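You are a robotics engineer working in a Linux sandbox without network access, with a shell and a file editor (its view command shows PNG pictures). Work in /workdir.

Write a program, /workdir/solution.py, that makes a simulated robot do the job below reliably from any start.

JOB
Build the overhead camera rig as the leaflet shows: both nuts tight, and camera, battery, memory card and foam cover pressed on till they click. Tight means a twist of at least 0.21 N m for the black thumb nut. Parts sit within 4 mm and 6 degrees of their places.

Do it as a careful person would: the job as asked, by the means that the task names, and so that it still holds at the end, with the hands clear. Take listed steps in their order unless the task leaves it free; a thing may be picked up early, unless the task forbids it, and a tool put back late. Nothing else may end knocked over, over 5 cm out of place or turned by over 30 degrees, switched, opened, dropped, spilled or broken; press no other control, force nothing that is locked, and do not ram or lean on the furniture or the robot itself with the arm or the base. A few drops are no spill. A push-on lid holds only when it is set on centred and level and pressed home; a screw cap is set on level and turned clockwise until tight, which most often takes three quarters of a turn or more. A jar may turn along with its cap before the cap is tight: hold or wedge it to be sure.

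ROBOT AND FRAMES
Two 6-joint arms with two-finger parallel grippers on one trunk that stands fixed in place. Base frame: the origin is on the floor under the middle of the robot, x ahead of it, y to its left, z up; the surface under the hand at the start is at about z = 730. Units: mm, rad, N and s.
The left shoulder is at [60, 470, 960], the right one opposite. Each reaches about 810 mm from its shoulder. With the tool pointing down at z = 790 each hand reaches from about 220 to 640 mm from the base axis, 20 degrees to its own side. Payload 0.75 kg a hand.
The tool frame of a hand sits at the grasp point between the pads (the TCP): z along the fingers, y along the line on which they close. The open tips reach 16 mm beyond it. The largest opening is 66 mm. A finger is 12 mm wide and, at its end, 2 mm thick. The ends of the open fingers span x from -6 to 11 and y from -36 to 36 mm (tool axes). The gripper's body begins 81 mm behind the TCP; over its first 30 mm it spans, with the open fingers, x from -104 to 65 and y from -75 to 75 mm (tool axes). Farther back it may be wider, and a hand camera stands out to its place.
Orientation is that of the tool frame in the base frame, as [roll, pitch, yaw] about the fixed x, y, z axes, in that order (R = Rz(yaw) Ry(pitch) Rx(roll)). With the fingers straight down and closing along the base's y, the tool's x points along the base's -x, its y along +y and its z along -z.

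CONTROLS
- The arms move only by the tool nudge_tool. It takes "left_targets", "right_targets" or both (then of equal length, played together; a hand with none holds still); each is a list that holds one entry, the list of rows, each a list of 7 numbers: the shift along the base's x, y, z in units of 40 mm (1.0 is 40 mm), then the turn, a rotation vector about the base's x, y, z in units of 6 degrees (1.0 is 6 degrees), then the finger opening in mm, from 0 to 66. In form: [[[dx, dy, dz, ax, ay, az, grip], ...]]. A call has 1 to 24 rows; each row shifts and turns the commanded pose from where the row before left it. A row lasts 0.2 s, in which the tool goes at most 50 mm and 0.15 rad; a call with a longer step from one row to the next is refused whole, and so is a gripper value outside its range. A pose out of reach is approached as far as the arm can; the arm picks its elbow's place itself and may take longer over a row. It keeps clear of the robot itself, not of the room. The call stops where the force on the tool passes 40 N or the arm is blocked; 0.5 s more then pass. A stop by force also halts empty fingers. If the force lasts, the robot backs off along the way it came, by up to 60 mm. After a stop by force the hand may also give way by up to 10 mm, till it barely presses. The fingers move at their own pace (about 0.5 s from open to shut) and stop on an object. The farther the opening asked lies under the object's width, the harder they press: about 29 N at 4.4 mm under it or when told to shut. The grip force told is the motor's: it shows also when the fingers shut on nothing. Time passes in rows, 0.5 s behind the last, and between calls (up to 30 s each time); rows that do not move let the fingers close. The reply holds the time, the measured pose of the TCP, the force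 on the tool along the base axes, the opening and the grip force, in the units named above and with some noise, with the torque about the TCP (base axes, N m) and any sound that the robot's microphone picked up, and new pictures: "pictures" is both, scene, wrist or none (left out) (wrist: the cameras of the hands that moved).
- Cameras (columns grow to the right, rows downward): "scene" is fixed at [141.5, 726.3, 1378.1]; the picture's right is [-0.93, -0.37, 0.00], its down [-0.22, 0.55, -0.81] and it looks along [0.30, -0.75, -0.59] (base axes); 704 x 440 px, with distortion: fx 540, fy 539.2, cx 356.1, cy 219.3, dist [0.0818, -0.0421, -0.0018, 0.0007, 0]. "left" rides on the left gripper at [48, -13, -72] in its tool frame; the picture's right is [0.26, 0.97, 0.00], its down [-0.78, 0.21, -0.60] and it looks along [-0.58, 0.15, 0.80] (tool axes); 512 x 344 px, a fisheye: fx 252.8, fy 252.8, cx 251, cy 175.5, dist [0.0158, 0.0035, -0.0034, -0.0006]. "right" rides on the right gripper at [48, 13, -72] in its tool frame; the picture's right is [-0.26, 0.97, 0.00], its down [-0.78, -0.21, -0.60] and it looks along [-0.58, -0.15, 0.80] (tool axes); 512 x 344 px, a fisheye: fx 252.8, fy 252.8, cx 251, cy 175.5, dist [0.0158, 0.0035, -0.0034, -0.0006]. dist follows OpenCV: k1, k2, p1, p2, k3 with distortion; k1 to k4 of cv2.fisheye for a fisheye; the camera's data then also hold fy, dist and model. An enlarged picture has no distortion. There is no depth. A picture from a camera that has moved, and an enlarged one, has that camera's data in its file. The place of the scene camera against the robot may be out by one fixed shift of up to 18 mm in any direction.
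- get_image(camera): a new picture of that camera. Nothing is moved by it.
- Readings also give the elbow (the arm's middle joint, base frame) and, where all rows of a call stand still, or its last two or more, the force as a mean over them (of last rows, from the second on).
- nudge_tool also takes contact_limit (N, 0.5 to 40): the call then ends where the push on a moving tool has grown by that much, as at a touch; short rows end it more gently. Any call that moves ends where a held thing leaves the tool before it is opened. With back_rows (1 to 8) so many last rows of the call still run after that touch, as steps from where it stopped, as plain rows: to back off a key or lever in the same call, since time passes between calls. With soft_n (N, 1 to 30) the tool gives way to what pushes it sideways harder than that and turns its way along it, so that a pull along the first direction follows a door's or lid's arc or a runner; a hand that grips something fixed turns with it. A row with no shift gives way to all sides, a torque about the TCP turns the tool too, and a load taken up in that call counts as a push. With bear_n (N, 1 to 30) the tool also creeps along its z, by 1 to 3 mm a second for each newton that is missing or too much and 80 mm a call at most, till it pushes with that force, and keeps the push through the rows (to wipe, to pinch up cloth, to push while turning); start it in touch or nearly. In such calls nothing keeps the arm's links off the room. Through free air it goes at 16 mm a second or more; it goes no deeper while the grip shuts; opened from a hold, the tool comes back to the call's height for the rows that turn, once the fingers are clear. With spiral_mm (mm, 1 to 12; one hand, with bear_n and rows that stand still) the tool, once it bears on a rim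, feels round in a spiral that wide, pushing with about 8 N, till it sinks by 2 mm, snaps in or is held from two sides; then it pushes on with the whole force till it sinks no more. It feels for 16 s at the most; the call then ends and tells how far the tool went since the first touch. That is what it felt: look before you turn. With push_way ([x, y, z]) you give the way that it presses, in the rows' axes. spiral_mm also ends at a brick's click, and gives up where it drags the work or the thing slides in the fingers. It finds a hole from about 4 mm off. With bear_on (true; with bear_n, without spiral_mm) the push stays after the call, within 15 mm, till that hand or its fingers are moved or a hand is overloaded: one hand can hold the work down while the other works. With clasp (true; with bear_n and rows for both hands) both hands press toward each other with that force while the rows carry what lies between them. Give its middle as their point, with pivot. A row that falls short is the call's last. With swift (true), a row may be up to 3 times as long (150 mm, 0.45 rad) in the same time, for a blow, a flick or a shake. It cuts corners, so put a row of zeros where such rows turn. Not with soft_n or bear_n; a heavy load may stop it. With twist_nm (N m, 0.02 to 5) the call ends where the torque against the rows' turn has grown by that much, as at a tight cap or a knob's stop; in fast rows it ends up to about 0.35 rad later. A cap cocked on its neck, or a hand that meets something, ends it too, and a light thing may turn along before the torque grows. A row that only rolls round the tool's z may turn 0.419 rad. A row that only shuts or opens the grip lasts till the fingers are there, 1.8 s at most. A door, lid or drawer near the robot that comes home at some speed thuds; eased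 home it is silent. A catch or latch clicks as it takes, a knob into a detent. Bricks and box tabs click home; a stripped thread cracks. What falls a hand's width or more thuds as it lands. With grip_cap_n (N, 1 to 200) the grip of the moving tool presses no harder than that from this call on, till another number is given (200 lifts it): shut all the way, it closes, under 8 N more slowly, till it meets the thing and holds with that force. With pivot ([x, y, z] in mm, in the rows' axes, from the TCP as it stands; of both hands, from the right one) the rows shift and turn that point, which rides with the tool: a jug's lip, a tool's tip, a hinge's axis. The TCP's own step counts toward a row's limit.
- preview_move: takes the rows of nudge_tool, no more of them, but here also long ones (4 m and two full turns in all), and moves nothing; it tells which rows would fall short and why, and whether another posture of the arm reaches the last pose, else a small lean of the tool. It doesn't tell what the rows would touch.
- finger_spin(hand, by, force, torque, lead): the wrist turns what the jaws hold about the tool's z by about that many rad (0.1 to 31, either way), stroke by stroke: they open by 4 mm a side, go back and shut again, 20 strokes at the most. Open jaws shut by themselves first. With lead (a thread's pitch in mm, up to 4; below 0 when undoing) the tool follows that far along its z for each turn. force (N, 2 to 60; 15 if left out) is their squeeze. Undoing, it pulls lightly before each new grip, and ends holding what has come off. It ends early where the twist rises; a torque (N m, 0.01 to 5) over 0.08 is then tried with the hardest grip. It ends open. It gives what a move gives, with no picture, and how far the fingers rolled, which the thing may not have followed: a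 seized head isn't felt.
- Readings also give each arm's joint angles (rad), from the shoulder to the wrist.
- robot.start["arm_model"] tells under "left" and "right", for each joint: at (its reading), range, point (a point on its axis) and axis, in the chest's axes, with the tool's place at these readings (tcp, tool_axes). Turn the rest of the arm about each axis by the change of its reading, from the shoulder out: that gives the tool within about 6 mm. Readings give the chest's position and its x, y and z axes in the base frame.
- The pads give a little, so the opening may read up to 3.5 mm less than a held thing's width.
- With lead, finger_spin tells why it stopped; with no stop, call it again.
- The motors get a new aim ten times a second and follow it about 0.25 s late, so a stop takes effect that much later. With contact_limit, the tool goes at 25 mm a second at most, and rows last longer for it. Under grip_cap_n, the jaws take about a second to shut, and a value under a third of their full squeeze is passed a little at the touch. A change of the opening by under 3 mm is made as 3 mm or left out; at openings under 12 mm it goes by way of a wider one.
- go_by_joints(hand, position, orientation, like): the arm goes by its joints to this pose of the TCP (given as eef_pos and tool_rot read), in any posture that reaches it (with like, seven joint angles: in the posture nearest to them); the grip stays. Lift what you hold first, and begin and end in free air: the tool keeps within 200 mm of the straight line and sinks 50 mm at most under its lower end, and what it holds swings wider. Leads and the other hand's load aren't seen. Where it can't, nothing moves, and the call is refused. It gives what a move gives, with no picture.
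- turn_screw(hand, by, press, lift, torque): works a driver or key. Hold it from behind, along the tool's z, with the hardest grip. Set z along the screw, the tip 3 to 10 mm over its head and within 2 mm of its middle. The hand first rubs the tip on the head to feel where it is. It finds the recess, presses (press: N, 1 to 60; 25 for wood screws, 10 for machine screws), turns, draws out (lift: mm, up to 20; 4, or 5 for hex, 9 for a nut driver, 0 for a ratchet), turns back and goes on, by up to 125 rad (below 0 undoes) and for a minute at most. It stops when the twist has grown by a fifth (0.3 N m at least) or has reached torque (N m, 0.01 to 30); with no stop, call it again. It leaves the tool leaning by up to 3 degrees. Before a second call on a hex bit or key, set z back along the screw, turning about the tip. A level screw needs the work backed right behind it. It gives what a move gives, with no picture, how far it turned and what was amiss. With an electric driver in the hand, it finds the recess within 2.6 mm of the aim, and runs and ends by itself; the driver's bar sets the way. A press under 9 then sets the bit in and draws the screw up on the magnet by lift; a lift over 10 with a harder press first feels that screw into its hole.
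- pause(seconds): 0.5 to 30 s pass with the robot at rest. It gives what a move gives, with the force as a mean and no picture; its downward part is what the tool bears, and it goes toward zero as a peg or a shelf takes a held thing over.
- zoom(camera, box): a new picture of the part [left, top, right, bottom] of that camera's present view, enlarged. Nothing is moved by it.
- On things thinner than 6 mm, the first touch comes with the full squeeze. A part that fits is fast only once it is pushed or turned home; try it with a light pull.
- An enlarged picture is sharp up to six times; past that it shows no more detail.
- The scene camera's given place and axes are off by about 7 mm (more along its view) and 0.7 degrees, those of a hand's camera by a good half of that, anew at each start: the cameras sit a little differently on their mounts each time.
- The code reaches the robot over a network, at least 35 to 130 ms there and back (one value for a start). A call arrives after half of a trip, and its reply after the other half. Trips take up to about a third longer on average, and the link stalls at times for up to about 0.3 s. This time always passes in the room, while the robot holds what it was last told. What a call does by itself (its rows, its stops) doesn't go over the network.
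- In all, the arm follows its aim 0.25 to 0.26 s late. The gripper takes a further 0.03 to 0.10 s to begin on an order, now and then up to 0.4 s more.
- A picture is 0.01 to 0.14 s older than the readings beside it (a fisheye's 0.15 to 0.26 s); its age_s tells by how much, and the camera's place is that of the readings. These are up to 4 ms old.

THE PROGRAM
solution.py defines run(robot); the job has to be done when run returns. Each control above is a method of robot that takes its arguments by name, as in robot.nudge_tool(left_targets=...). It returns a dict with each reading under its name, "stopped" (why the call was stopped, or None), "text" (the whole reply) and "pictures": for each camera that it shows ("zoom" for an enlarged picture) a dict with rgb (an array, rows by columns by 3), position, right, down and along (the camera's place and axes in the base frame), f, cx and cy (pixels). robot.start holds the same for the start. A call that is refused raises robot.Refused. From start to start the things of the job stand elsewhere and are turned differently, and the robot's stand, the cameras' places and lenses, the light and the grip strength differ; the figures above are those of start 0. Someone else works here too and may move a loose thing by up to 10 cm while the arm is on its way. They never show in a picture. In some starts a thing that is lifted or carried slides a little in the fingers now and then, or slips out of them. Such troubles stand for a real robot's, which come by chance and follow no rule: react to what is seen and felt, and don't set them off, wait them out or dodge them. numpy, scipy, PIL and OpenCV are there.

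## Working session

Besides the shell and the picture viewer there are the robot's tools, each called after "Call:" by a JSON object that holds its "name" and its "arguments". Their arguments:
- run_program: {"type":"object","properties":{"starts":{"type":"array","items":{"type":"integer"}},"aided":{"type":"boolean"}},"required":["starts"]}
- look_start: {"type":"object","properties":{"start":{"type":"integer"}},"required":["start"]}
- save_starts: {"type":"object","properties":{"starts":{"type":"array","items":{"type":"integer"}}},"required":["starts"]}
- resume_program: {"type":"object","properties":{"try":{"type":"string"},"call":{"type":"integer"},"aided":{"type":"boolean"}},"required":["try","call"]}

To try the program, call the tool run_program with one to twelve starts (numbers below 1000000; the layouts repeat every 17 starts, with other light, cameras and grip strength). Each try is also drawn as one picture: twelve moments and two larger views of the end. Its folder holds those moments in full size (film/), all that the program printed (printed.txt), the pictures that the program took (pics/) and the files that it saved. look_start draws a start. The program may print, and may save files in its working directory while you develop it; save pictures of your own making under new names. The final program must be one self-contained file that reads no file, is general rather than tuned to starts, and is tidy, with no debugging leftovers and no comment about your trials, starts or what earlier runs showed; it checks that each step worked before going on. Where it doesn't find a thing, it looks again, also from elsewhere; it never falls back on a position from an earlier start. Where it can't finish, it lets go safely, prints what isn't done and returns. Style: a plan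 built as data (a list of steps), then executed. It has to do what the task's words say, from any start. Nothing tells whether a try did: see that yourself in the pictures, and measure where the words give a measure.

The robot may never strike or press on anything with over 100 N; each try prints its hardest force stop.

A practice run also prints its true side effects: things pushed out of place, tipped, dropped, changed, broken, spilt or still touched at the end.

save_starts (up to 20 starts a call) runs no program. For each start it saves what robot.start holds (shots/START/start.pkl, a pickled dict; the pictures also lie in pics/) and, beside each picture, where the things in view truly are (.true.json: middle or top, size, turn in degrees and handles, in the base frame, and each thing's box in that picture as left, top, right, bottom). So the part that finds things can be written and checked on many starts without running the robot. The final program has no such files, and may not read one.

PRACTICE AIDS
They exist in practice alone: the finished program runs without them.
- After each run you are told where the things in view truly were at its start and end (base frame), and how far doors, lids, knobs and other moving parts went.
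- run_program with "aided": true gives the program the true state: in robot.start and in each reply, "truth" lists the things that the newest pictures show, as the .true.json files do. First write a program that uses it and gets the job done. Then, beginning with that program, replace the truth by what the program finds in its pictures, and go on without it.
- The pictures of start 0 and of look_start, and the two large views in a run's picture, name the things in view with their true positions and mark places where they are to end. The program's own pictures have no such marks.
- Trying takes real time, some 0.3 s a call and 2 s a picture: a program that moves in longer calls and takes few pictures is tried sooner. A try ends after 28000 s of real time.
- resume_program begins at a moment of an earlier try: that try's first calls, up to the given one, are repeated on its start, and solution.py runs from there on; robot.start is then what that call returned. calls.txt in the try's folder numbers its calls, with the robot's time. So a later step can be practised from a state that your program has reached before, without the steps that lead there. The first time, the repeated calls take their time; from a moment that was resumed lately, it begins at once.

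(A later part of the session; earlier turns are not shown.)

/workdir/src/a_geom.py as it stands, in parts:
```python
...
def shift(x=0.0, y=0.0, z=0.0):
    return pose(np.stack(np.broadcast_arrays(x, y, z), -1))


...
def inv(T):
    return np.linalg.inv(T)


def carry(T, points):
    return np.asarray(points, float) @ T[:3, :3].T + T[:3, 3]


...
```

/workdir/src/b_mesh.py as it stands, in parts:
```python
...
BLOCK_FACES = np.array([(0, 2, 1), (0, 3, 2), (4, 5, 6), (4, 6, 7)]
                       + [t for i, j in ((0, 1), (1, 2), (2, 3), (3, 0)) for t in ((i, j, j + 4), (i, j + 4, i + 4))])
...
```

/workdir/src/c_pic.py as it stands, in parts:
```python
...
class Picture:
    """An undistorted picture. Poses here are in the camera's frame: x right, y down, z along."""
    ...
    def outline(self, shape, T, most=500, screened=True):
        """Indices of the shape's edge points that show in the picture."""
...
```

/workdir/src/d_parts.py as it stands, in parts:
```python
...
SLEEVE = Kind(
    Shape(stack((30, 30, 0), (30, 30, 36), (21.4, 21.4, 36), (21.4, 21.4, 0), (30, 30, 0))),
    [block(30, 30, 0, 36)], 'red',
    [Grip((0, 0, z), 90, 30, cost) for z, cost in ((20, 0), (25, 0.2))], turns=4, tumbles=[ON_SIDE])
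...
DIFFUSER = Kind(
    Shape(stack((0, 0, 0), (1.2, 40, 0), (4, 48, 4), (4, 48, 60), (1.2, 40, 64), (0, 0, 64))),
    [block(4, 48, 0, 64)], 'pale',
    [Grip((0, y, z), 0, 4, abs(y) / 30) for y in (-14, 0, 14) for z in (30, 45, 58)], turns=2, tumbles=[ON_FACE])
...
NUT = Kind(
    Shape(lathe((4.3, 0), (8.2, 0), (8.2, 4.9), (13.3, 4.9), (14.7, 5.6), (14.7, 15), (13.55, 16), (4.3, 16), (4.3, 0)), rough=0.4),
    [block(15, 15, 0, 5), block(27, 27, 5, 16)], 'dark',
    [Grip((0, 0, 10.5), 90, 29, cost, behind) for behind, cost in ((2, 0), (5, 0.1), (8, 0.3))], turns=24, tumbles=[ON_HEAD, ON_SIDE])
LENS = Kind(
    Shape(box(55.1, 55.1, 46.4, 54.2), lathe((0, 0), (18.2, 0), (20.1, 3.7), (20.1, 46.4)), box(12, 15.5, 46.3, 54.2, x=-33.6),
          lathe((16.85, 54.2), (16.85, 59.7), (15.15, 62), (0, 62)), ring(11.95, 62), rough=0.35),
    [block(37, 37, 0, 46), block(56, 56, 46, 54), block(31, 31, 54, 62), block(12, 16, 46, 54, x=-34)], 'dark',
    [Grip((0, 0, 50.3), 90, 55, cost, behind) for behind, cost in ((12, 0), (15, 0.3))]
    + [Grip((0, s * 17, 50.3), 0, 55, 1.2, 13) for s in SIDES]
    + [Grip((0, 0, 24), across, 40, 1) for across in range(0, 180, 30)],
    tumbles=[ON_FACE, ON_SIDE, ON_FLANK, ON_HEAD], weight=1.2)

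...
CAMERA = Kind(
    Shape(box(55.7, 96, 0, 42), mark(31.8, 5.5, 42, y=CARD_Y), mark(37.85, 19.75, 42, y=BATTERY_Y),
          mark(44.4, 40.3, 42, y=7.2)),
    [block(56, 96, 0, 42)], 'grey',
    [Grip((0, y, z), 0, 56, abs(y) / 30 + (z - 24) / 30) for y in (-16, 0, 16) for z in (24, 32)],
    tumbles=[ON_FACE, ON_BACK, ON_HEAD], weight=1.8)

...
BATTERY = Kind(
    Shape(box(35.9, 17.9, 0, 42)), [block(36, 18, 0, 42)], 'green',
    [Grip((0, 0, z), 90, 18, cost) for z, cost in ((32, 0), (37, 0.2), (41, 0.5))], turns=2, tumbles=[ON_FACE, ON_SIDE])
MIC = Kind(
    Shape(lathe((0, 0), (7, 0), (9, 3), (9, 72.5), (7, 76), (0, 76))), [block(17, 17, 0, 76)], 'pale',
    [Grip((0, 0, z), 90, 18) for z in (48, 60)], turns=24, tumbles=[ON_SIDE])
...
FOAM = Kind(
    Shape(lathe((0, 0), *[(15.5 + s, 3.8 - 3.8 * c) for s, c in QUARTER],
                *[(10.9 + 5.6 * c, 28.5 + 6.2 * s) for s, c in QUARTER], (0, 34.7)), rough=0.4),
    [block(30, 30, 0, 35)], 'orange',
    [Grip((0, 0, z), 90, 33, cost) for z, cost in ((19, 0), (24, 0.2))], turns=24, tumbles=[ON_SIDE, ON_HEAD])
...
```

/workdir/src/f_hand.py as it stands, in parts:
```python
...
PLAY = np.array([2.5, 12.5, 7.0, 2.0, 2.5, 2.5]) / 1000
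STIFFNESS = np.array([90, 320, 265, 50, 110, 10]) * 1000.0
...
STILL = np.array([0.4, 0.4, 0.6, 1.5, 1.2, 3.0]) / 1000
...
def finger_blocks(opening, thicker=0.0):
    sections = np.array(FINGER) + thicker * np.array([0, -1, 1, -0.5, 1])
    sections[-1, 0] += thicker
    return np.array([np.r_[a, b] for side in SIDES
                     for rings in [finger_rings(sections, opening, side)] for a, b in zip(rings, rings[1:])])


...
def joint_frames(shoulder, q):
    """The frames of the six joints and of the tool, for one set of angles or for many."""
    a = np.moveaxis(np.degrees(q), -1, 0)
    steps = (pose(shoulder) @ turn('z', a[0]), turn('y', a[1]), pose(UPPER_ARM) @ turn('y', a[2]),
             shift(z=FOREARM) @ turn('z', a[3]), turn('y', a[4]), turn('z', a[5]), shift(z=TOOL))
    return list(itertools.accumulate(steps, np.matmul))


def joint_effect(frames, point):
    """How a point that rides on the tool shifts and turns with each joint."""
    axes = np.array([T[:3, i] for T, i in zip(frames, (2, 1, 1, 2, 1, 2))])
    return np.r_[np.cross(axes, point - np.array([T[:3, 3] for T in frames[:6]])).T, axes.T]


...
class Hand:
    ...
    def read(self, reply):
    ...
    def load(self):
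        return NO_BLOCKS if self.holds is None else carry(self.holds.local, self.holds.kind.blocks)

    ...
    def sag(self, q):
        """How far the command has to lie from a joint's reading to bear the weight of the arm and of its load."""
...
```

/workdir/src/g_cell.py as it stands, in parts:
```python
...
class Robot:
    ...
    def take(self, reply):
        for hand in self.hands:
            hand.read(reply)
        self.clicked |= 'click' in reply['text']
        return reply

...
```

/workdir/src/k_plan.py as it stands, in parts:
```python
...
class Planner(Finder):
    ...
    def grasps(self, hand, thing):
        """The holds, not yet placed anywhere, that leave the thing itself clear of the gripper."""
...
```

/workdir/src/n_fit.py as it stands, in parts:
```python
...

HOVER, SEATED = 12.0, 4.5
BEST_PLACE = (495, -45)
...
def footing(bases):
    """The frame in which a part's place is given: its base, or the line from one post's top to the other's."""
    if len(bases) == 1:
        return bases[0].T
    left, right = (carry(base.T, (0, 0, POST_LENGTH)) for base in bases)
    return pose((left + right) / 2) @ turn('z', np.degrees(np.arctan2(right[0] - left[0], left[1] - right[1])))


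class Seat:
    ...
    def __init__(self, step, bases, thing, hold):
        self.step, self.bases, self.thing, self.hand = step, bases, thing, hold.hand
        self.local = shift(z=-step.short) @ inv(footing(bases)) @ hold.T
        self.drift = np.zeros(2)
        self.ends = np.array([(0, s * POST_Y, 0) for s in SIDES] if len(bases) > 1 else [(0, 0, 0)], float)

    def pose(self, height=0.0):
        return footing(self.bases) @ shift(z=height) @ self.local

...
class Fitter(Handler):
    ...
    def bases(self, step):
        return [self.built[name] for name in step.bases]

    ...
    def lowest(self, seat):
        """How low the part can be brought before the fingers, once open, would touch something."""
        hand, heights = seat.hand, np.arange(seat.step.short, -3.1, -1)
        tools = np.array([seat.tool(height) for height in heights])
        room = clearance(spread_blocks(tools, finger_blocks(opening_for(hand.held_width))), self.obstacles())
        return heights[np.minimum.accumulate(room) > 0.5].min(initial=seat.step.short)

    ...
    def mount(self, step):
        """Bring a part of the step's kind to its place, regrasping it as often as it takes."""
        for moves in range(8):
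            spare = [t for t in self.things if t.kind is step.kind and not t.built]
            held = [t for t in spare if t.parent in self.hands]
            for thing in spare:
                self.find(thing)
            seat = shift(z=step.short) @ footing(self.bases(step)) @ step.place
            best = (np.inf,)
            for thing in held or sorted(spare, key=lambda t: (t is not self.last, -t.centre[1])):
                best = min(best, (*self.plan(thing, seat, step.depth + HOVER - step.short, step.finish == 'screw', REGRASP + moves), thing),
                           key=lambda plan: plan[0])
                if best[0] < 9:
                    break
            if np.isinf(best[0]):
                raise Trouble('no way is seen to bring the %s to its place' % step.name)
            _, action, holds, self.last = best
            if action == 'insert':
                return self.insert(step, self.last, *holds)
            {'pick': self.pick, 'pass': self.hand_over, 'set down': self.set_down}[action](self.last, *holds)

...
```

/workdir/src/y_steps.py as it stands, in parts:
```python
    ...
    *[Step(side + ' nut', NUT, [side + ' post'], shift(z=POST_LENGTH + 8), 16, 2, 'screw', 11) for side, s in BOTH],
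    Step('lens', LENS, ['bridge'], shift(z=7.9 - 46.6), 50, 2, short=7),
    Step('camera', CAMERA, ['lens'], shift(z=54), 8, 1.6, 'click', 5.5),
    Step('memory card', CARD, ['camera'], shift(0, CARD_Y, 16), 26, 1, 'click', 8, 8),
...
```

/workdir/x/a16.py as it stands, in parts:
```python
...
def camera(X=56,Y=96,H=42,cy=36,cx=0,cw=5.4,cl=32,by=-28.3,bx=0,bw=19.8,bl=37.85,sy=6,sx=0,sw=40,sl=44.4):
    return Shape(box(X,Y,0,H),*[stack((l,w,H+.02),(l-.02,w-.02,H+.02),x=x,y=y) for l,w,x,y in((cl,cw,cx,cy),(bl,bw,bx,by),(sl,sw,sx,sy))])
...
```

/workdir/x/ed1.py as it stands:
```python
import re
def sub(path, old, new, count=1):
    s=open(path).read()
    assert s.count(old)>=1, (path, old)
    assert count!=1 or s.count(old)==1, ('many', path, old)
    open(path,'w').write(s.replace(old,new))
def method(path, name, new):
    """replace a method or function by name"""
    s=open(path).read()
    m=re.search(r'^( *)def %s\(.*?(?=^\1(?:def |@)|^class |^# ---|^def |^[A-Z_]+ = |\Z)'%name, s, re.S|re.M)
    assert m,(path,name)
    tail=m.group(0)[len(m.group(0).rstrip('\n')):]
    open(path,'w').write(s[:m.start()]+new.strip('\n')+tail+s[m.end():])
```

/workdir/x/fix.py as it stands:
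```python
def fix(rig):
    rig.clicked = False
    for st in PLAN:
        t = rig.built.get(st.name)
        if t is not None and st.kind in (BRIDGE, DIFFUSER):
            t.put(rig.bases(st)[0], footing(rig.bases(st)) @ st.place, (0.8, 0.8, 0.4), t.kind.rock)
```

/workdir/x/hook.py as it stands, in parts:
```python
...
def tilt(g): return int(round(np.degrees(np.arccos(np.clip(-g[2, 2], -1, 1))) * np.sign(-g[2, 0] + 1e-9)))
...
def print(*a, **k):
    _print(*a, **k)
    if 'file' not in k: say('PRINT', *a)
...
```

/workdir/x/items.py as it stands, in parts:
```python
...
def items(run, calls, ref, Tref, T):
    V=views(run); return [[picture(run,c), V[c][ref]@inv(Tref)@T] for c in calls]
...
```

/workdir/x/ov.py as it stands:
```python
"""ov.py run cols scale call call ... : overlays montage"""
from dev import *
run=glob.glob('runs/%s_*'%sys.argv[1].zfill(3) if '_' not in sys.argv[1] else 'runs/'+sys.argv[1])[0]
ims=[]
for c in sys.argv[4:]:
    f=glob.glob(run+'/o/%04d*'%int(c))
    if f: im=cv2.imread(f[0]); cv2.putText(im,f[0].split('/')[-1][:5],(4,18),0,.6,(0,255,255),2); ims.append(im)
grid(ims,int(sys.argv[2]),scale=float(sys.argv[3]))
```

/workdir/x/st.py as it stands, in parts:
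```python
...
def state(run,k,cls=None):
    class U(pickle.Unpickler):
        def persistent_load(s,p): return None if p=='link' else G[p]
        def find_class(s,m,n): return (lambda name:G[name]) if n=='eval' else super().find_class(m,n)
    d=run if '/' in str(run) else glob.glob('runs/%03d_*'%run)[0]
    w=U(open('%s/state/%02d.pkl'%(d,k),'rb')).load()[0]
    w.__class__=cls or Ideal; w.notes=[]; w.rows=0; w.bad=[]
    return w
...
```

```bash
cd /workdir; cut -c1-190 runs/037_start3/log.txt | head -120
```

```text
1521.8 #1039 STEP 13 lens cpu 1
1521.8 #1039   pick lens at [ 484.2 -306.   741.5]: right tilt -45 at [-13.    0.   58.5] w55 cost 0.7
1527.0 #1041     look r lens 0.75 (1.1,0.1)
1528.1 #1042     glide r err [ 1.2  1.6  0.7  0.4 -0.1  0.1] F [-1.8 -0.4  2. ]
1528.1 #1043     look r lens 0.76 (0.5,0.1)
1529.4 #1044     glide r err [ 0.8  1.2  1.8  0.3 -0.  -0. ] F [-0.8 -1.3  1.3]
1530.2 #1045     glide r err [-0.2  0.5 -0.5 -0.1  0.3  0.2] F [0.5 0.8 0.3]
1531.8 #1046     shut 55.5 (w 55) force 28.0
1533.2 #1047     glide r err [-0.3 -0.1 -1.2 -0.3  0.1 -0. ] F [ 1.1  1.3 -3. ]
1533.2 #1048     hold r open 55.5 0.74 0.74 moved [ 0.2  0.8 -0.2] [-0.5  0.2 -1.2]
1533.2 #1048   set_down lens at [ 483.5 -305.6  766.1]: right tilt -44 at [-14.    0.2  55.9] w55 cost 0.2
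1541.3 #1051     hold r open 55.5 0.77 0.77 moved [-0.1  0.4  0.2] [-0.2 -0.  -0.1]
1542.5 #1052     glide r err [-2.   0.2 -1.  -0.4  0.6 -0. ] F [-0.1 -0.3 -1.4]
1543.5 #1053     glide r err [-0.7 -0.1  3.4 -0.   0.5  0.2] F [-2.6 -0.6 11.2]
1546.2 #1055     glide r err [ 0.6 -0.7 -0.5  0.2 -0.2  0.1] F [-3.3 -0.8 -0.1]
1546.2 #1056     look r lens 0.72 (2.1,0.4)
1546.2 #1056   pick lens at [ 354.6 -358.3  741.7]: right tilt -30 at [-10.5   0.   61.6] w55 cost 0.4
1548.4 #1058     look r lens 0.85 (1.3,0.2)
1549.6 #1059     glide r err [ 0.7 -0.2  1.4 -0.1 -0.1 -0.1] F [0.6 0.  1. ]
1549.6 #1060     look r lens 0.86 (1.0,0.1)
1551.1 #1061     glide r err [-0.6  0.3 -0.5 -0.2  0.1 -0.2] F [1.2 0.4 0.3]
1552.7 #1062     shut 55.5 (w 55) force 27.6
1554.0 #1063     glide r err [-0.2  0.4 -2.1  0.1 -0.1  0. ] F [-0.7  0.1 -3.5]
1554.0 #1064     hold r open 55.5 0.80 0.80 moved [-0.  -0.  -0.1] [ 0.1  0.1 -1.5]
1554.0 #1064   insert right tilt -30 at [-9.6  0.1 59.1] w55 cost 2.0
1561.6 #1067     hold r open 55.5 0.85 0.85 moved [-0.  -0.4 -0.1] [ 0.1  0.1 -0.5]
1569.5 #1070     look r lens 0.85 (0.1,0.1)
1569.5 #1071     look l lens 0.54 (2.2,0.5); bridge 0.70 (1.4,0.4)
1569.5 #1071    watch h 16.2 error [4.33 1.19]
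1570.8 #1072     glide r err [ 1.   1.3 -2.3 -0.1  0.2  0.1] F [ 5.5  5.1 -0.6]
1570.8 #1073     look r lens 0.85 (0.0,0.0)
1570.8 #1074     look l lens 0.57 (0.5,0.1); bridge 0.70 (0.4,0.1)
1570.8 #1074    watch h 3.6 error [1.36 0.11]
1571.9 #1075     glide r err [ 0.3  0.6 -1.5 -0.2  0.1  0.2] F [4.7 4.8 0.3]
1571.9 #1076     look r lens 0.83 (0.0,0.0)
1571.9 #1077     look l lens 0.59 (0.2,0.0); bridge 0.72 (0.2,0.0)
1571.9 #1077    watch h 2.8 error [1.56 0.4 ]
1573.0 #1078     glide r err [ 0.1  0.2 -0.4 -0.1 -0.   0.1] F [-1.6 -2.2 -2.6]
1573.0 #1078    slide from 53.1 error [0.16 0.18]
1573.0 #1078    lowest 7.0
1573.8 #1079     lead1 z 1012.6 err [ 0.5 -0.1 -1.3 -0.1  0.1 -0.1] F [ 4.7  4.2 -0.6] M [ 0.    0.05 -0.06]
1574.5 #1080     lead1 z 1009.1 err [ 0.6 -0.4 -0.5  0.2 -0.1 -0.3] F [4.4 4.1 0. ] M [-0.07  0.09 -0.03]
1575.3 #1081     lead1 z 1005.6 err [ 0.1 -0.1  2.5  0.2 -0.2 -0.1] F [3.9 4.8 0.8] M [-0.07  0.11 -0.02]
1576.2 #1082     lead1 z 1002.1 err [-1.2  0.2 -2.8  0.2 -0.1  0.1] F [ 1.2  1.4 -3.1] M [0.12 0.02 0.03]
1577.4 #1083     lead1 z 982.1 err [-0.8  0.3 -0.7  0.2 -0.2  0.1] F [0.4 0.4 0. ] M [-0.02  0.08  0.  ]
1578.5 #1084     lead1 z 970.0 err [-0.6 -0.1  0.6  0.2 -0.3  0.2] F [1.4 2.5 0. ] M [-0.1   0.09 -0.05]
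1578.5 #1084    slid True to 7.7 error [1.21 0.47]
1578.5 #1085     look r lens 0.84 (0.0,0.0)
1581.2 #1087     glide r err [ 1.4  1.2  5.9  0.8 -0.9  0.3] F [3.2 2.9 0.2]
1581.2 #1089    seen height 1.6 off [-2.3  2.1  1.6  0.2 -0.4  0.4] bridge 0.67 (1.0,0.2); lens 0.54 (1.0,0.2)
1581.2 #1089 STEP 14 camera cpu 5
1581.2 #1089   pick camera at [ 474.6 -452.5  741.7]: right tilt -37 at [ 0.  0. 24.] w56 cost 0.2
1586.2 #1091     look r camera 0.89 (2.2,0.3)
1587.3 #1092     glide r err [-0.8  0.6  0.5 -0.1  0.   0.2] F [-1.3 -0.4  0.5]
1587.3 #1093     look r camera 0.88 (1.3,0.2)
1588.8 #1094     glide r err [-0.6 -0.7  0.7 -0.1 -0.1  0.3] F [-2.2 -0.4  1.5]
1590.4 #1095     shut 55.7 (w 56) force 33.2
1591.8 #1096     glide r err [-0.3  0.  -2.4  0.1  0.4  0.1] F [ 2.8  1.2 -5.5]
1591.8 #1097     hold r open 55.7 0.84 0.84 moved [-0.2  0.2  0. ] [ 0.1 -0.3 -1. ]
1591.8 #1097   insert right tilt -37 at [ 0.1  0.1 23.4] w56 cost 0.3
1602.0 #1100     hold r open 55.7 0.81 0.81 moved [-0.   0.2  0.1] [ 0.  0. -0.]
1604.0 #1102     look r camera 0.83 (0.1,0.1)
1604.0 #1103     look l camera 0.85 (1.3,0.5); lens 0.63 (0.5,0.9); bridge 0.70 (0.7,0.2)
1604.0 #1103    watch h 15.9 error [1.78 0.66]
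1605.3 #1104     glide r err [ 0.2  0.2  1.6 -0.4  0.1  0.2] F [ 4.7  2.1 -1.3]
1605.3 #1105     look r camera 0.81 (0.1,0.0)
1605.3 #1106     look l camera 0.85 (0.2,0.1); lens 0.64 (0.2,0.1); bridge 0.67 (0.1,0.1)
1605.3 #1106    watch h 7.9 error [0.9  0.41]
1606.4 #1107     glide r err [-0.3  1.  -2.7 -0.2  0.2  0.3] F [ 5.4  3.6 -1.9]
1606.4 #1108     look r camera 0.80 (0.0,0.0)
1606.4 #1109     look l camera 0.83 (0.2,0.2); lens 0.59 (0.2,0.1); bridge 0.69 (0.1,0.1)
1606.4 #1109    watch h 1.5 error [0.96 0.56]
1607.5 #1110     glide r err [ 0.3  0.8 -2.  -0.   0.1 -0.1] F [ 6.5  3.9 -2.6]
1607.5 #1110    slide from 9.5 error [0.77 0.2 ]
1607.5 #1110    lowest -3.0
1608.3 #1111     lead1 z 988.4 err [ 0.1 -0.7 -1.9 -0.1 -0.1 -0.2] F [ 5.6  4.1 -1.9] M [-0.07  0.04  0.08]
1608.3 #1111    slid True to 4.1 error [0.8  0.22]
1609.7 #1112     push F [6.4 4.9 2.8] M [-0.2   0.03  0.03] at [513.3 -72.5 986.4]
1611.1 #1113     push F [6.5 5.2 5.1] M [-0.16  0.09  0.08] at [513.1 -72.7 986.3]
1612.5 #1114     push F [3.1 4.2 4.1] M [-0.06 -0.1  -0.08] at [513.2 -72.8 986.2]
1613.8 #1115     push F [ 6.8  6.2 10. ] M [-0.18  0.15  0.03] at [512.9 -72.6 985.7]
1615.2 #1116     push F [ 3.   3.7 11.4] M [ 0.15  0.   -0.05] at [512.8 -72.6 985.5]
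1616.6 #1117     push F [ 4.   3.9 14.2] M [0.16 0.16 0.04] at [512.9 -72.4 985.4]
1618.0 #1118     push F [ 1.9  2.9 17. ] M [ 0.16  0.07 -0.06] at [513.  -72.4 985.2]
1619.4 #1119   REPLY None ['heard: snap']
1619.4 #1119     push F [ 4.2  4.5 20.9] M [0.26 0.23 0.09] at [512.7 -71.8 984.3]
1621.0 #1120     push F [ 5.3  3.2 27.2] M [ 0.5  -0.02 -0.17] at [513.2 -71.8 984. ]
1622.2 #1121    pressed False to 2.6 error [0.83 1.01]
1623.2 #1122     glide r err [-0.8 -0.5 -0.6  0.1 -0.6  0.1] F [-2.4  0.  -7.5]
1623.2 #1123     hold r open 55.7 0.82 0.82 moved [ 0.5 -0.2  0.1] [ 0.  -0.2 -0.1]
1623.2 #1124     look r camera 0.80 (0.2,0.1)
1623.2 #1125     look l camera 0.83 (0.5,0.2); !lens 0.39 (8.0,1.4); bridge 0.67 (1.7,0.4)
1623.2 #1125 PRINT trouble: the lens is not as it was thought to be
1623.2 #1125   insert right tilt -38 at [-0.   0.1 23. ] w56 cost 0.3
1625.0 #1127     hold r open 55.7 0.81 0.81 moved [0.3 0.  0. ] [ 0.1 -0.1  0.1]
1626.5 #1129     look r camera 0.81 (0.1,0.1)
1626.5 #1130     look l camera 0.84 (0.2,0.2); lens 0.51 (7.9,4.5); bridge 0.65 (0.1,0.1)
1626.5 #1130    watch h 5.1 error [8.47 4.69]
1627.8 #1131     glide r err [ 0.2 -2.2 -0.  -0.2  0.4 -0.2] F [-5.8 -4.3 -5.1]
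1627.8 #1132     look r camera 0.79 (0.1,0.0)
1627.8 #1133     look l camera 0.85 (0.2,0.2); !lens 0.42 (3.8,0.6); bridge 0.63 (0.4,0.1)
1627.8 #1133 PRINT trouble: the lens is not as it was thought to be
1627.8 #1133   insert right tilt -38 at [-0.1  0.2 23. ] w56 cost 0.5
1629.4 #1135     hold r open 55.7 0.81 0.81 moved [ 0.4 -0.2  0.1] [ 0.1 -0.2  0.2]
1630.8 #1137     look r camera 0.78 (0.2,0.2)
1630.8 #1138     look l camera 0.89 (0.4,0.3); lens 0.51 (7.3,2.2); bridge 0.58 (0.3,0.1)
1630.8 #1138    watch h 2.8 error [1.43 2.6 ]
1631.9 #1139     glide r err [ 0.1 -0.7 -7.4 -0.9  1.1 -0.3] F [ 4.8  2.5 -5.2]
1631.9 #1140     look r camera 0.74 (0.0,0.0)
1631.9 #1141     look l camera 0.86 (0.6,0.1); !lens 0.59 (4.3,1.3); bridge 0.59 (0.1,0.1)
1631.9 #1141 PRINT trouble: the lens is not as it was thought to be
1631.9 #1141 Traceback (most recent call last):
  File "solution.py", line 2263, in run
    carry_out(rig, *([rig.survey], [rig.draw_foot])[k] if k < 0 else (rig.mount, PLAN[k]))
    ~~~~~~~~~^^^^^^^^^^^^^^^^^^^^^^^^^^^^^^^^^^^^^^^^^^^^^^^^^^^^^^^^^^^^^^^^^^^^^^^^^^^^^
  File "solution.py", line 2116, in carry_out
    raise Lost('gave up after repeated trouble')
<run_path>.Lost: gave up after repeated trouble
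```

```bash
cd /workdir && cat > x/ed2.py <<'EOF'
exec(open('x/ed1.py').read())
F='src/n_fit.py'
sub('src/g_cell.py', "self.clicked |= 'click' in reply['text']", "self.clicked |= 'snap' in reply['text'] or 'click' in reply['text']")
sub(F, """        self.local = shift(z=-step.short) @ inv(footing(bases)) @ hold.T
""", """        self.local = pose(step.place[:3, 3], (inv(footing(bases)) @ hold.T)[:3, :3])
""")
sub(F, "np.arange(seat.step.short, -3.1, -1)", "np.arange(seat.step.short + GRIP_ERROR, -3.1, -1)")
sub(F, ".min(initial=seat.step.short)", ".min(initial=heights[0])")
sub(F, """            seat = shift(z=step.short) @ footing(self.bases(step)) @ step.place
""", """            short = step.short + (GRIP_ERROR if held else 0)
            seat = shift(z=short) @ footing(self.bases(step)) @ step.place
""")
sub(F, "step.depth + HOVER - step.short, step.finish", "step.depth + HOVER - short, step.finish")
sub(F, "HOVER, SEATED = 12.0, 4.5", "HOVER, SEATED, GRIP_ERROR = 12.0, 4.5, 3.0")
sub('src/y_steps.py', "shift(z=7.9 - 46.6)", "shift(z=-38)")
sub('src/y_steps.py', "shift(z=54), 8", "shift(z=54.5), 8")
sub('src/d_parts.py', "ON_HEAD], weight=1.2)", "ON_HEAD], weight=2.0)")
sub('src/d_parts.py', "ON_HEAD], weight=1.8)", "ON_HEAD], weight=3.0)")
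EOF
./py x/ed2.py; grep -n "lag" x/*.py | grep -v hook | head -5; ./py build.py x/hook.py x/fix.py
```

```text
x/crop.py:10:    M=np.array([[s,0,200-s*u],[0,s,200-s*v]]); im=cv2.warpAffine((255*(pic.rgb[...,::-1]/255.)**.8).astype(np.uint8),M,(400,400),flags=cv2.INTER_CUBIC)
x/e_fine.py:14:        lag = nearest(solve(h.shoulder, h.aim), h.q) - h.q - h.sag(h.q) - h.bias
x/e_fine.py:16:        s = np.where(went, lag - h.play * h.way, lag - np.clip(lag, -h.play, h.play))
x/lag.py:29:        if a <= e['call'] <= b: print(e['call'], len(e['rows']), 'dq', 1000*(e['q']-p['q']), 'lag', 1000*(e['c']-e['q']))
x/lag2.py:3:from lag import *
```

Call:
{"name": "resume_program", "arguments": {"try": "036_start3", "call": 1039}}

```text
start 3: the program ran to its end; ended at 1637 s after 84 calls; force stops 0; side effects: og card is still touched; picture: runs/038_start3/film.png
truly, at the start (base frame, mm): rig foot middle [518.0, -70.0, 769.0], turned -90.0 degrees; rig post middle [588.0, 260.0, 854.0], turned -90.0 degrees; spacer sleeve middle [284.0, -42.0, 760.0], turned 157.0 degrees; light panel middle [482.0, 164.0, 767.0], turned 142.0 degrees; diffuser middle [363.0, 281.0, 778.0], turned -90.0 degrees; rig post middle [588.0, 180.0, 854.0], turned -90.0 degrees; spacer sleeve middle [290.0, -98.0, 760.0], turned 158.0 degrees; light panel middle [487.0, 282.0, 767.0], turned -76.0 degrees; diffuser middle [363.0, 231.0, 778.0], turned -90.0 degrees; camera bridge middle [368.0, -70.0, 769.0], turned -90.0 degrees; camera lens middle [482.0, -305.0, 773.0], turned -90.0 degrees; microphone middle [588.0, -310.0, 784.0], turned -90.0 degrees; black thumb nut middle [297.0, -174.0, 750.0], turned 136.0 degrees; black thumb nut middle [296.0, -320.0, 750.0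], turned 163.0 degrees; film camera middle [480.0, -451.0, 763.0], turned 111.0 degrees; camera battery middle [588.0, -410.0, 771.0], turned -90.0 degrees
truly, at the end (base frame, mm): rig foot middle [518.0, -70.0, 769.0], turned -90.0 degrees; rig post middle [518.0, 80.0, 859.0], turned -91.0 degrees; spacer sleeve middle [518.0, 80.0, 815.0], turned 180.0 degrees; light panel middle [519.0, -204.0, 858.0], turned 88.0 degrees; diffuser middle [518.0, 39.0, 869.0], turned -91.0 degrees; rig post middle [518.0, -220.0, 859.0], turned 178.0 degrees; spacer sleeve middle [518.0, -219.0, 815.0], turned -91.0 degrees; light panel middle [518.0, 64.0, 858.0], turned -91.0 degrees; diffuser middle [519.0, -178.0, 869.0], turned -92.0 degrees; camera bridge middle [518.0, -70.0, 955.0], turned -90.0 degrees; camera lens middle [513.0, -70.0, 935.0], turned -90.0 degrees; microphone middle [588.0, -310.0, 784.0], turned -90.0 degrees; black thumb nut middle [518.0, 80.0, 958.0], turned 115.0 degrees; black thumb nut middle [518.0, -220.0, 958.0], turned 9.0 degrees; film camera middle [519.0, -70.0, 981.0], turned -90.0 degrees; camera battery middle [588.0, -410.0, 771.0], turned -90.0 degrees
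trouble: the memory card does not show in the fingers
trouble: the memory card has moved in the fingers
trouble: no way is seen to bring the memory card to its place
^^^^^^^^^^^^^^^^^^^^^^^^^^^^^^^^^^^^^^^^^^^^^^^^^^^^^^^^
  File "solution.py", line 2117, in carry_out
    raise Lost('gave up after repeated trouble')
<run_path>.Lost: gave up after repeated trouble
```

```bash
cd /workdir; sed -n '/slide from 5[0-9]/,$p' runs/038_start3/log.txt | grep -v "look\|lead1" | cut -c1-170 | head -70; grep -A12 "STEP 15" runs/038_start3/log.txt | grep look
```

```text
1554.2 #1061    slide from 55.2 error [0.15 0.24]
1554.2 #1061    lowest 7.0
1560.5 #1068    slid True to 10.8 error [1.98 0.4 ]
1563.4 #1071     glide r err [ 0.5  0.6 -1.8 -0.1  0.1 -0.1] F [ 2.4  3.3 -0.5]
1563.4 #1073    seen height 0.6 off [-0.2  0.1  0.6  0.3 -0.4  0.3] bridge 0.77 (1.3,0.4); lens 0.66 (0.5,0.3)
1563.4 #1073 STEP 14 camera cpu 3
1563.4 #1073   pick camera at [ 474.9 -452.7  741.8]: right tilt -37 at [ 0.  0. 24.] w56 cost 0.2
1569.2 #1076     glide r err [-0.2 -0.7 -1.1 -0.2  0.2 -0.3] F [ 0.  -0.1  1.1]
1570.5 #1078     glide r err [-0.  -0.4 -0.3 -0.1  0.1 -0.1] F [-1.7  0.1  0.9]
1572.0 #1079     shut 55.7 (w 56) force 33.1
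1573.4 #1080     glide r err [-1.3 -0.1 -2.2 -0.   0.2  0.5] F [ 3.1  1.  -5.7]
1573.4 #1081     hold r open 55.7 0.82 0.82 moved [-0.   0.3  0.1] [ 0.1  0.3 -1.3]
1573.4 #1081   insert right tilt -37 at [ 0.1  0.8 22.2] w56 cost 0.3
1582.1 #1084     hold r open 55.7 0.81 0.81 moved [-0.1 -0.1  0. ] [ 0.   0.1 -0. ]
1584.5 #1087    watch h 16.8 error [1.16 0.74]
1585.8 #1088     glide r err [-0.6  0.2  3.3  0.4 -0.5  0.1] F [ 0.6 -1.  -2.1]
1585.8 #1090    watch h 9.4 error [1.17 0.61]
1586.9 #1091     glide r err [ 0.1  0.5  1.9  0.  -0.1  0.1] F [-4.7 -3.7 -4. ]
1586.9 #1093    watch h 6.2 error [0.39 0.21]
1586.9 #1093    slide from 14.2 error [0.39 0.21]
1586.9 #1093    lowest -3.0
1589.6 #1096    slid True to 3.1 error [1.47 0.36]
1591.0 #1097     push F [0.6 0.5 7.4] M [-0.09 -0.09 -0.01] at [515.1 -69.4 984.6]
1592.4 #1098     push F [0.3 0.3 9.8] M [-0.06 -0.04 -0.02] at [514.9 -69.3 984.5]
1593.8 #1099     push F [ 2.8  1.5 13.2] M [-0.05 -0.04  0.06] at [514.7 -69.4 984.5]
1595.2 #1100     push F [ 3.3  1.8 14.7] M [ 0.02 -0.03  0.07] at [514.5 -69.5 984.4]
1596.6 #1101     push F [-1.2 -0.2 16.1] M [ 0.19 -0.03 -0.03] at [514.6 -69.6 984.3]
1597.9 #1102     push F [ 1.4  0.9 19.9] M [ 0.05 -0.02  0.  ] at [514.4 -69.5 984.1]
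1599.3 #1103   REPLY None ['heard: snap']
1599.3 #1103     push F [ 1.9  1.1 21.7] M [ 0.25 -0.02  0.04] at [514.4 -69.6 983.1]
1600.5 #1104    pressed True to 6.4 error [1.5  0.68]
1603.3 #1106     glide r err [ 0.3  1.7 -2.5 -0.2  0.1  0. ] F [ 1.1  1.  -2.4]
1603.3 #1108    seen height 1.6 off [ 0.8 -0.6  1.6  0.3 -0.3  0.1] camera 0.75 (2.6,0.3)
1603.3 #1108 STEP 15 memory card cpu 4
1603.3 #1108   pick memory card at [ 584.1 -362.1  747.8]: right tilt -52 at [ 0.  0. 38.] w4 cost 1.2
1609.8 #1111     glide r err [-1.4  0.7  0.2 -0.   0.1 -0. ] F [-1.6 -1.1  1.7]
1611.4 #1113     glide r err [ 0.6 -0.4  1.7 -0.  -0.3 -0.3] F [-2.3 -0.6  1. ]
1612.1 #1114     glide r err [ 0.6 -0.6  0.6 -0.1 -0.2 -0.1] F [-1.1 -0.1  0.8]
1613.7 #1115     shut 2.9 (w 4) force 32.9
1615.5 #1116     glide r err [-0.1  1.  -1.   0.1 -0.2  0.3] F [ 2.5  0.1 -2.7]
1615.5 #1117     hold r open 2.9 0.19 0.33 0.24 moved [ 0.  0. -0.] [ 0. -0. -0.]
1615.5 #1117 PRINT trouble: the memory card does not show in the fingers
1615.5 #1117   insert right tilt -52 at [ 0.4 -0.  38.2] w4 cost 0.3
1637.0 #1123     hold r open 2.9 0.34 0.51 0.52 moved [-0.5 80.7 -0.3] [5.6 0.4 2. ]
1637.0 #1123 PRINT trouble: the memory card has moved in the fingers
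1637.0 #1123 PRINT trouble: no way is seen to bring the memory card to its place
1637.0 #1123 Traceback (most recent call last):
  File "solution.py", line 2264, in run
    carry_out(rig, *([rig.survey], [rig.draw_foot])[k] if k < 0 else (rig.mount, PLAN[k]))
    ~~~~~~~~~^^^^^^^^^^^^^^^^^^^^^^^^^^^^^^^^^^^^^^^^^^^^^^^^^^^^^^^^^^^^^^^^^^^^^^^^^^^^^
  File "solution.py", line 2117, in carry_out
    raise Lost('gave up after repeated trouble')
<run_path>.Lost: gave up after repeated trouble

1608.7 #1110     look r memory card 0.94 (1.8,0.2)
1609.8 #1112     look r memory card 0.93 (0.5,0.1)
```

```bash
cd /workdir && ./py x/ov.py 38 3 0.8 1108 1112 1117 1123 1107 1093
```

```text
(no output)
```

View /workdir/v/m1.png

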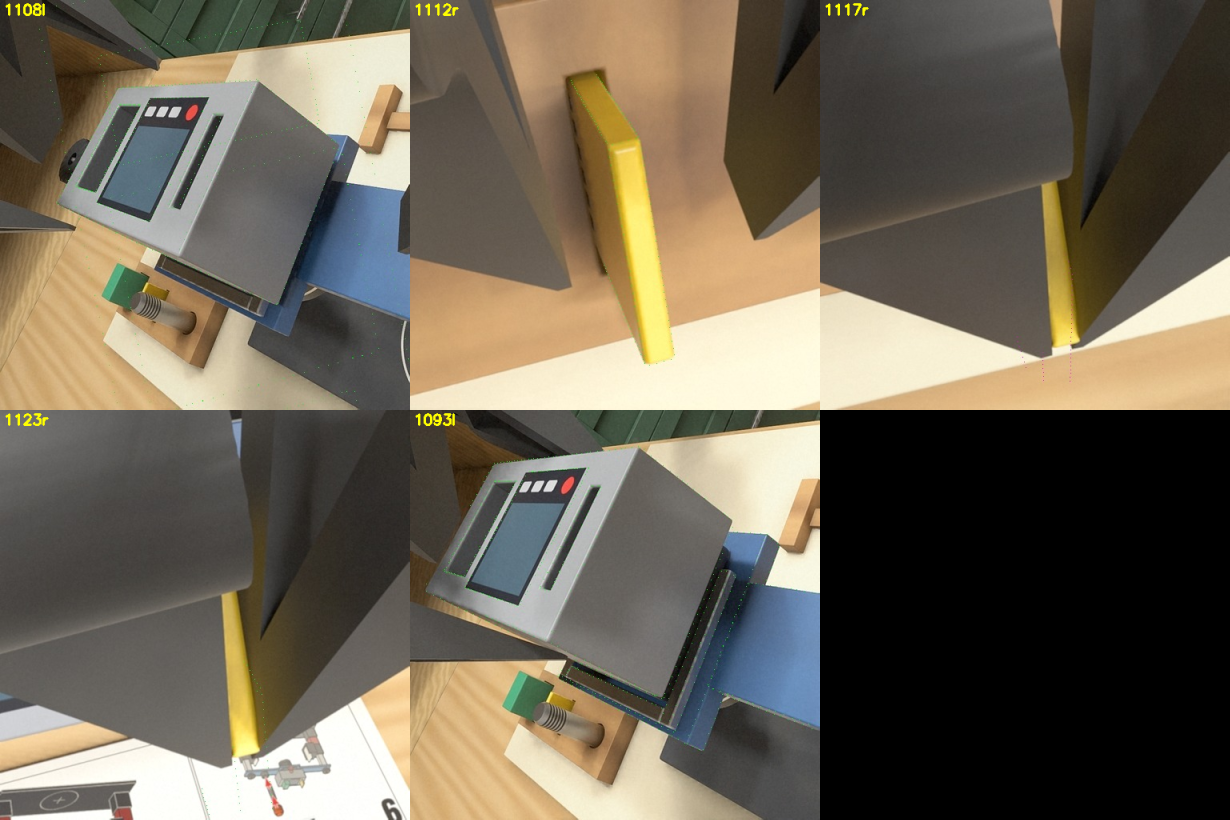

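```bash
cd /workdir && cat > x/n4.py <<'EOF'
exec(open('x/st.py').read())
w=state(38,15); h=w.right
pic=Picture(dict(rgb=np.zeros((512,512,3),np.uint8),f=330.,cx=256.,cy=256.))
for name,k in [(n,G[n]) for n in 'CARD BATTERY NUT SLEEVE DIFFUSER FOAM MIC LENS CAMERA'.split()]:
    t=[t for t in w.things if t.kind is k][0]; out={}
    for g in w.grasps(h,t):
        if abs(tilt(g.grasp))>100 or tilt(g.grasp)%15: continue
        T=inv(h.camera.local)@inv(g.grasp)
        pic.screens=carry(inv(h.camera.local),finger_blocks(g.width,1.2))[:,BLOCK_FACES].reshape(-1,3,3)
        out.setdefault(tilt(g.grasp),[]).append(len(pic.outline(k.shape,T,1000))/max(len(pic.outline(k.shape,T,1000,False)),1))
    print(name,' '.join('%d:%d-%d'%(a,100*min(v),100*max(v)) for a,v in sorted(out.items())))
# weights
rows=[]
for r in ('037','038','029','031','035'):
    try: rows+=[x for x in pickle.load(open(glob.glob('runs/%s_*/rows.pkl'%r)[0],'rb')) if x[1]=='lag']
    except Exception as e: print(e)
by={}
for c,_,side,d in rows:
    hh=w.left if side=='left' else w.right; hh.holds=None
    fr=joint_frames(hh.shoulder,d['q']); went=(d['q']-d['before'])*d['way']>STILL
    if not (went[1] and went[2]): continue
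    res=d['lag']-hh.sag(d['q'])-PLAY*d['way']
    J=joint_effect(fr,fr[-1][:3,3])[2]
    by.setdefault((side,d['kind']),[]).append((J[1:3]@res[1:3])/(J[1:3]@(J[1:3]/STIFFNESS[1:3])))
for k,v in by.items(): print(k,len(v),'%.1f +- %.1f'%(np.median(v),np.std(v)))
EOF
./py x/n4.py
```

```text
CARD -90:13-20 -75:10-19 -60:9-20 -45:9-20 -30:14-25 -15:50-51 0:53-54 15:55-59 30:56-64 45:56-68 60:61-72 75:59-71 90:64-75
BATTERY -90:80-81 -75:78-82 -60:76-81 -45:68-75 -30:65-73 -15:81-84 0:83-85 15:85-86 30:88-88 45:90-90 60:88-89 75:88-90 90:90-93
NUT -90:100-100 -75:97-100 -60:97-100 -45:97-100 -30:96-100 -15:96-100 0:96-100 15:97-100 30:96-100 45:97-100 60:97-100 75:97-100 90:100-100
SLEEVE -90:93-93 -75:93-93 -60:91-92 -45:91-92 -30:91-92 -15:94-94 0:93-93 15:91-92 30:91-91 45:91-93 60:90-90 75:91-93 90:93-93
DIFFUSER -90:22-56 -75:15-58 -60:13-60 -45:12-64 -30:12-71 -15:17-65 0:31-72 15:29-77 30:26-76 45:35-74 60:42-73 75:42-65 90:50-62
FOAM -90:100-100 -75:100-100 -60:100-100 -45:100-100 -30:100-100 -15:91-94 0:90-93 15:90-93 30:95-96 45:99-99 60:100-100 75:100-100 90:100-100
MIC -90:100-100 -75:100-100 -60:87-91 -45:82-86 -30:94-94 -15:80-85 0:86-87 15:93-93 30:96-96 45:98-98 60:100-100 75:100-100 90:100-100
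LENS -90:95-100 -75:96-98 -60:97-99 -45:98-99 -30:99-100 -15:99-100 0:100-100 15:93-100 30:93-99 45:93-99 60:90-98 75:88-97 90:68-97
CAMERA -90:99-100 -75:100-100 -60:100-100 -45:100-100 -30:100-100 -15:100-100 0:100-100 15:100-100 30:100-100 45:100-100 60:100-100 75:100-100 90:100-100
('right', None) 22 0.5 +- 2.6
('right', 'LENS') 8 3.0 +- 3.9
('right', 'CAMERA') 9 3.1 +- 2.3
('left', None) 54 -1.4 +- 1.2
('right', 'CARD') 2 0.6 +- 1.0
('left', 'NUT') 3 -1.7 +- 2.0
```

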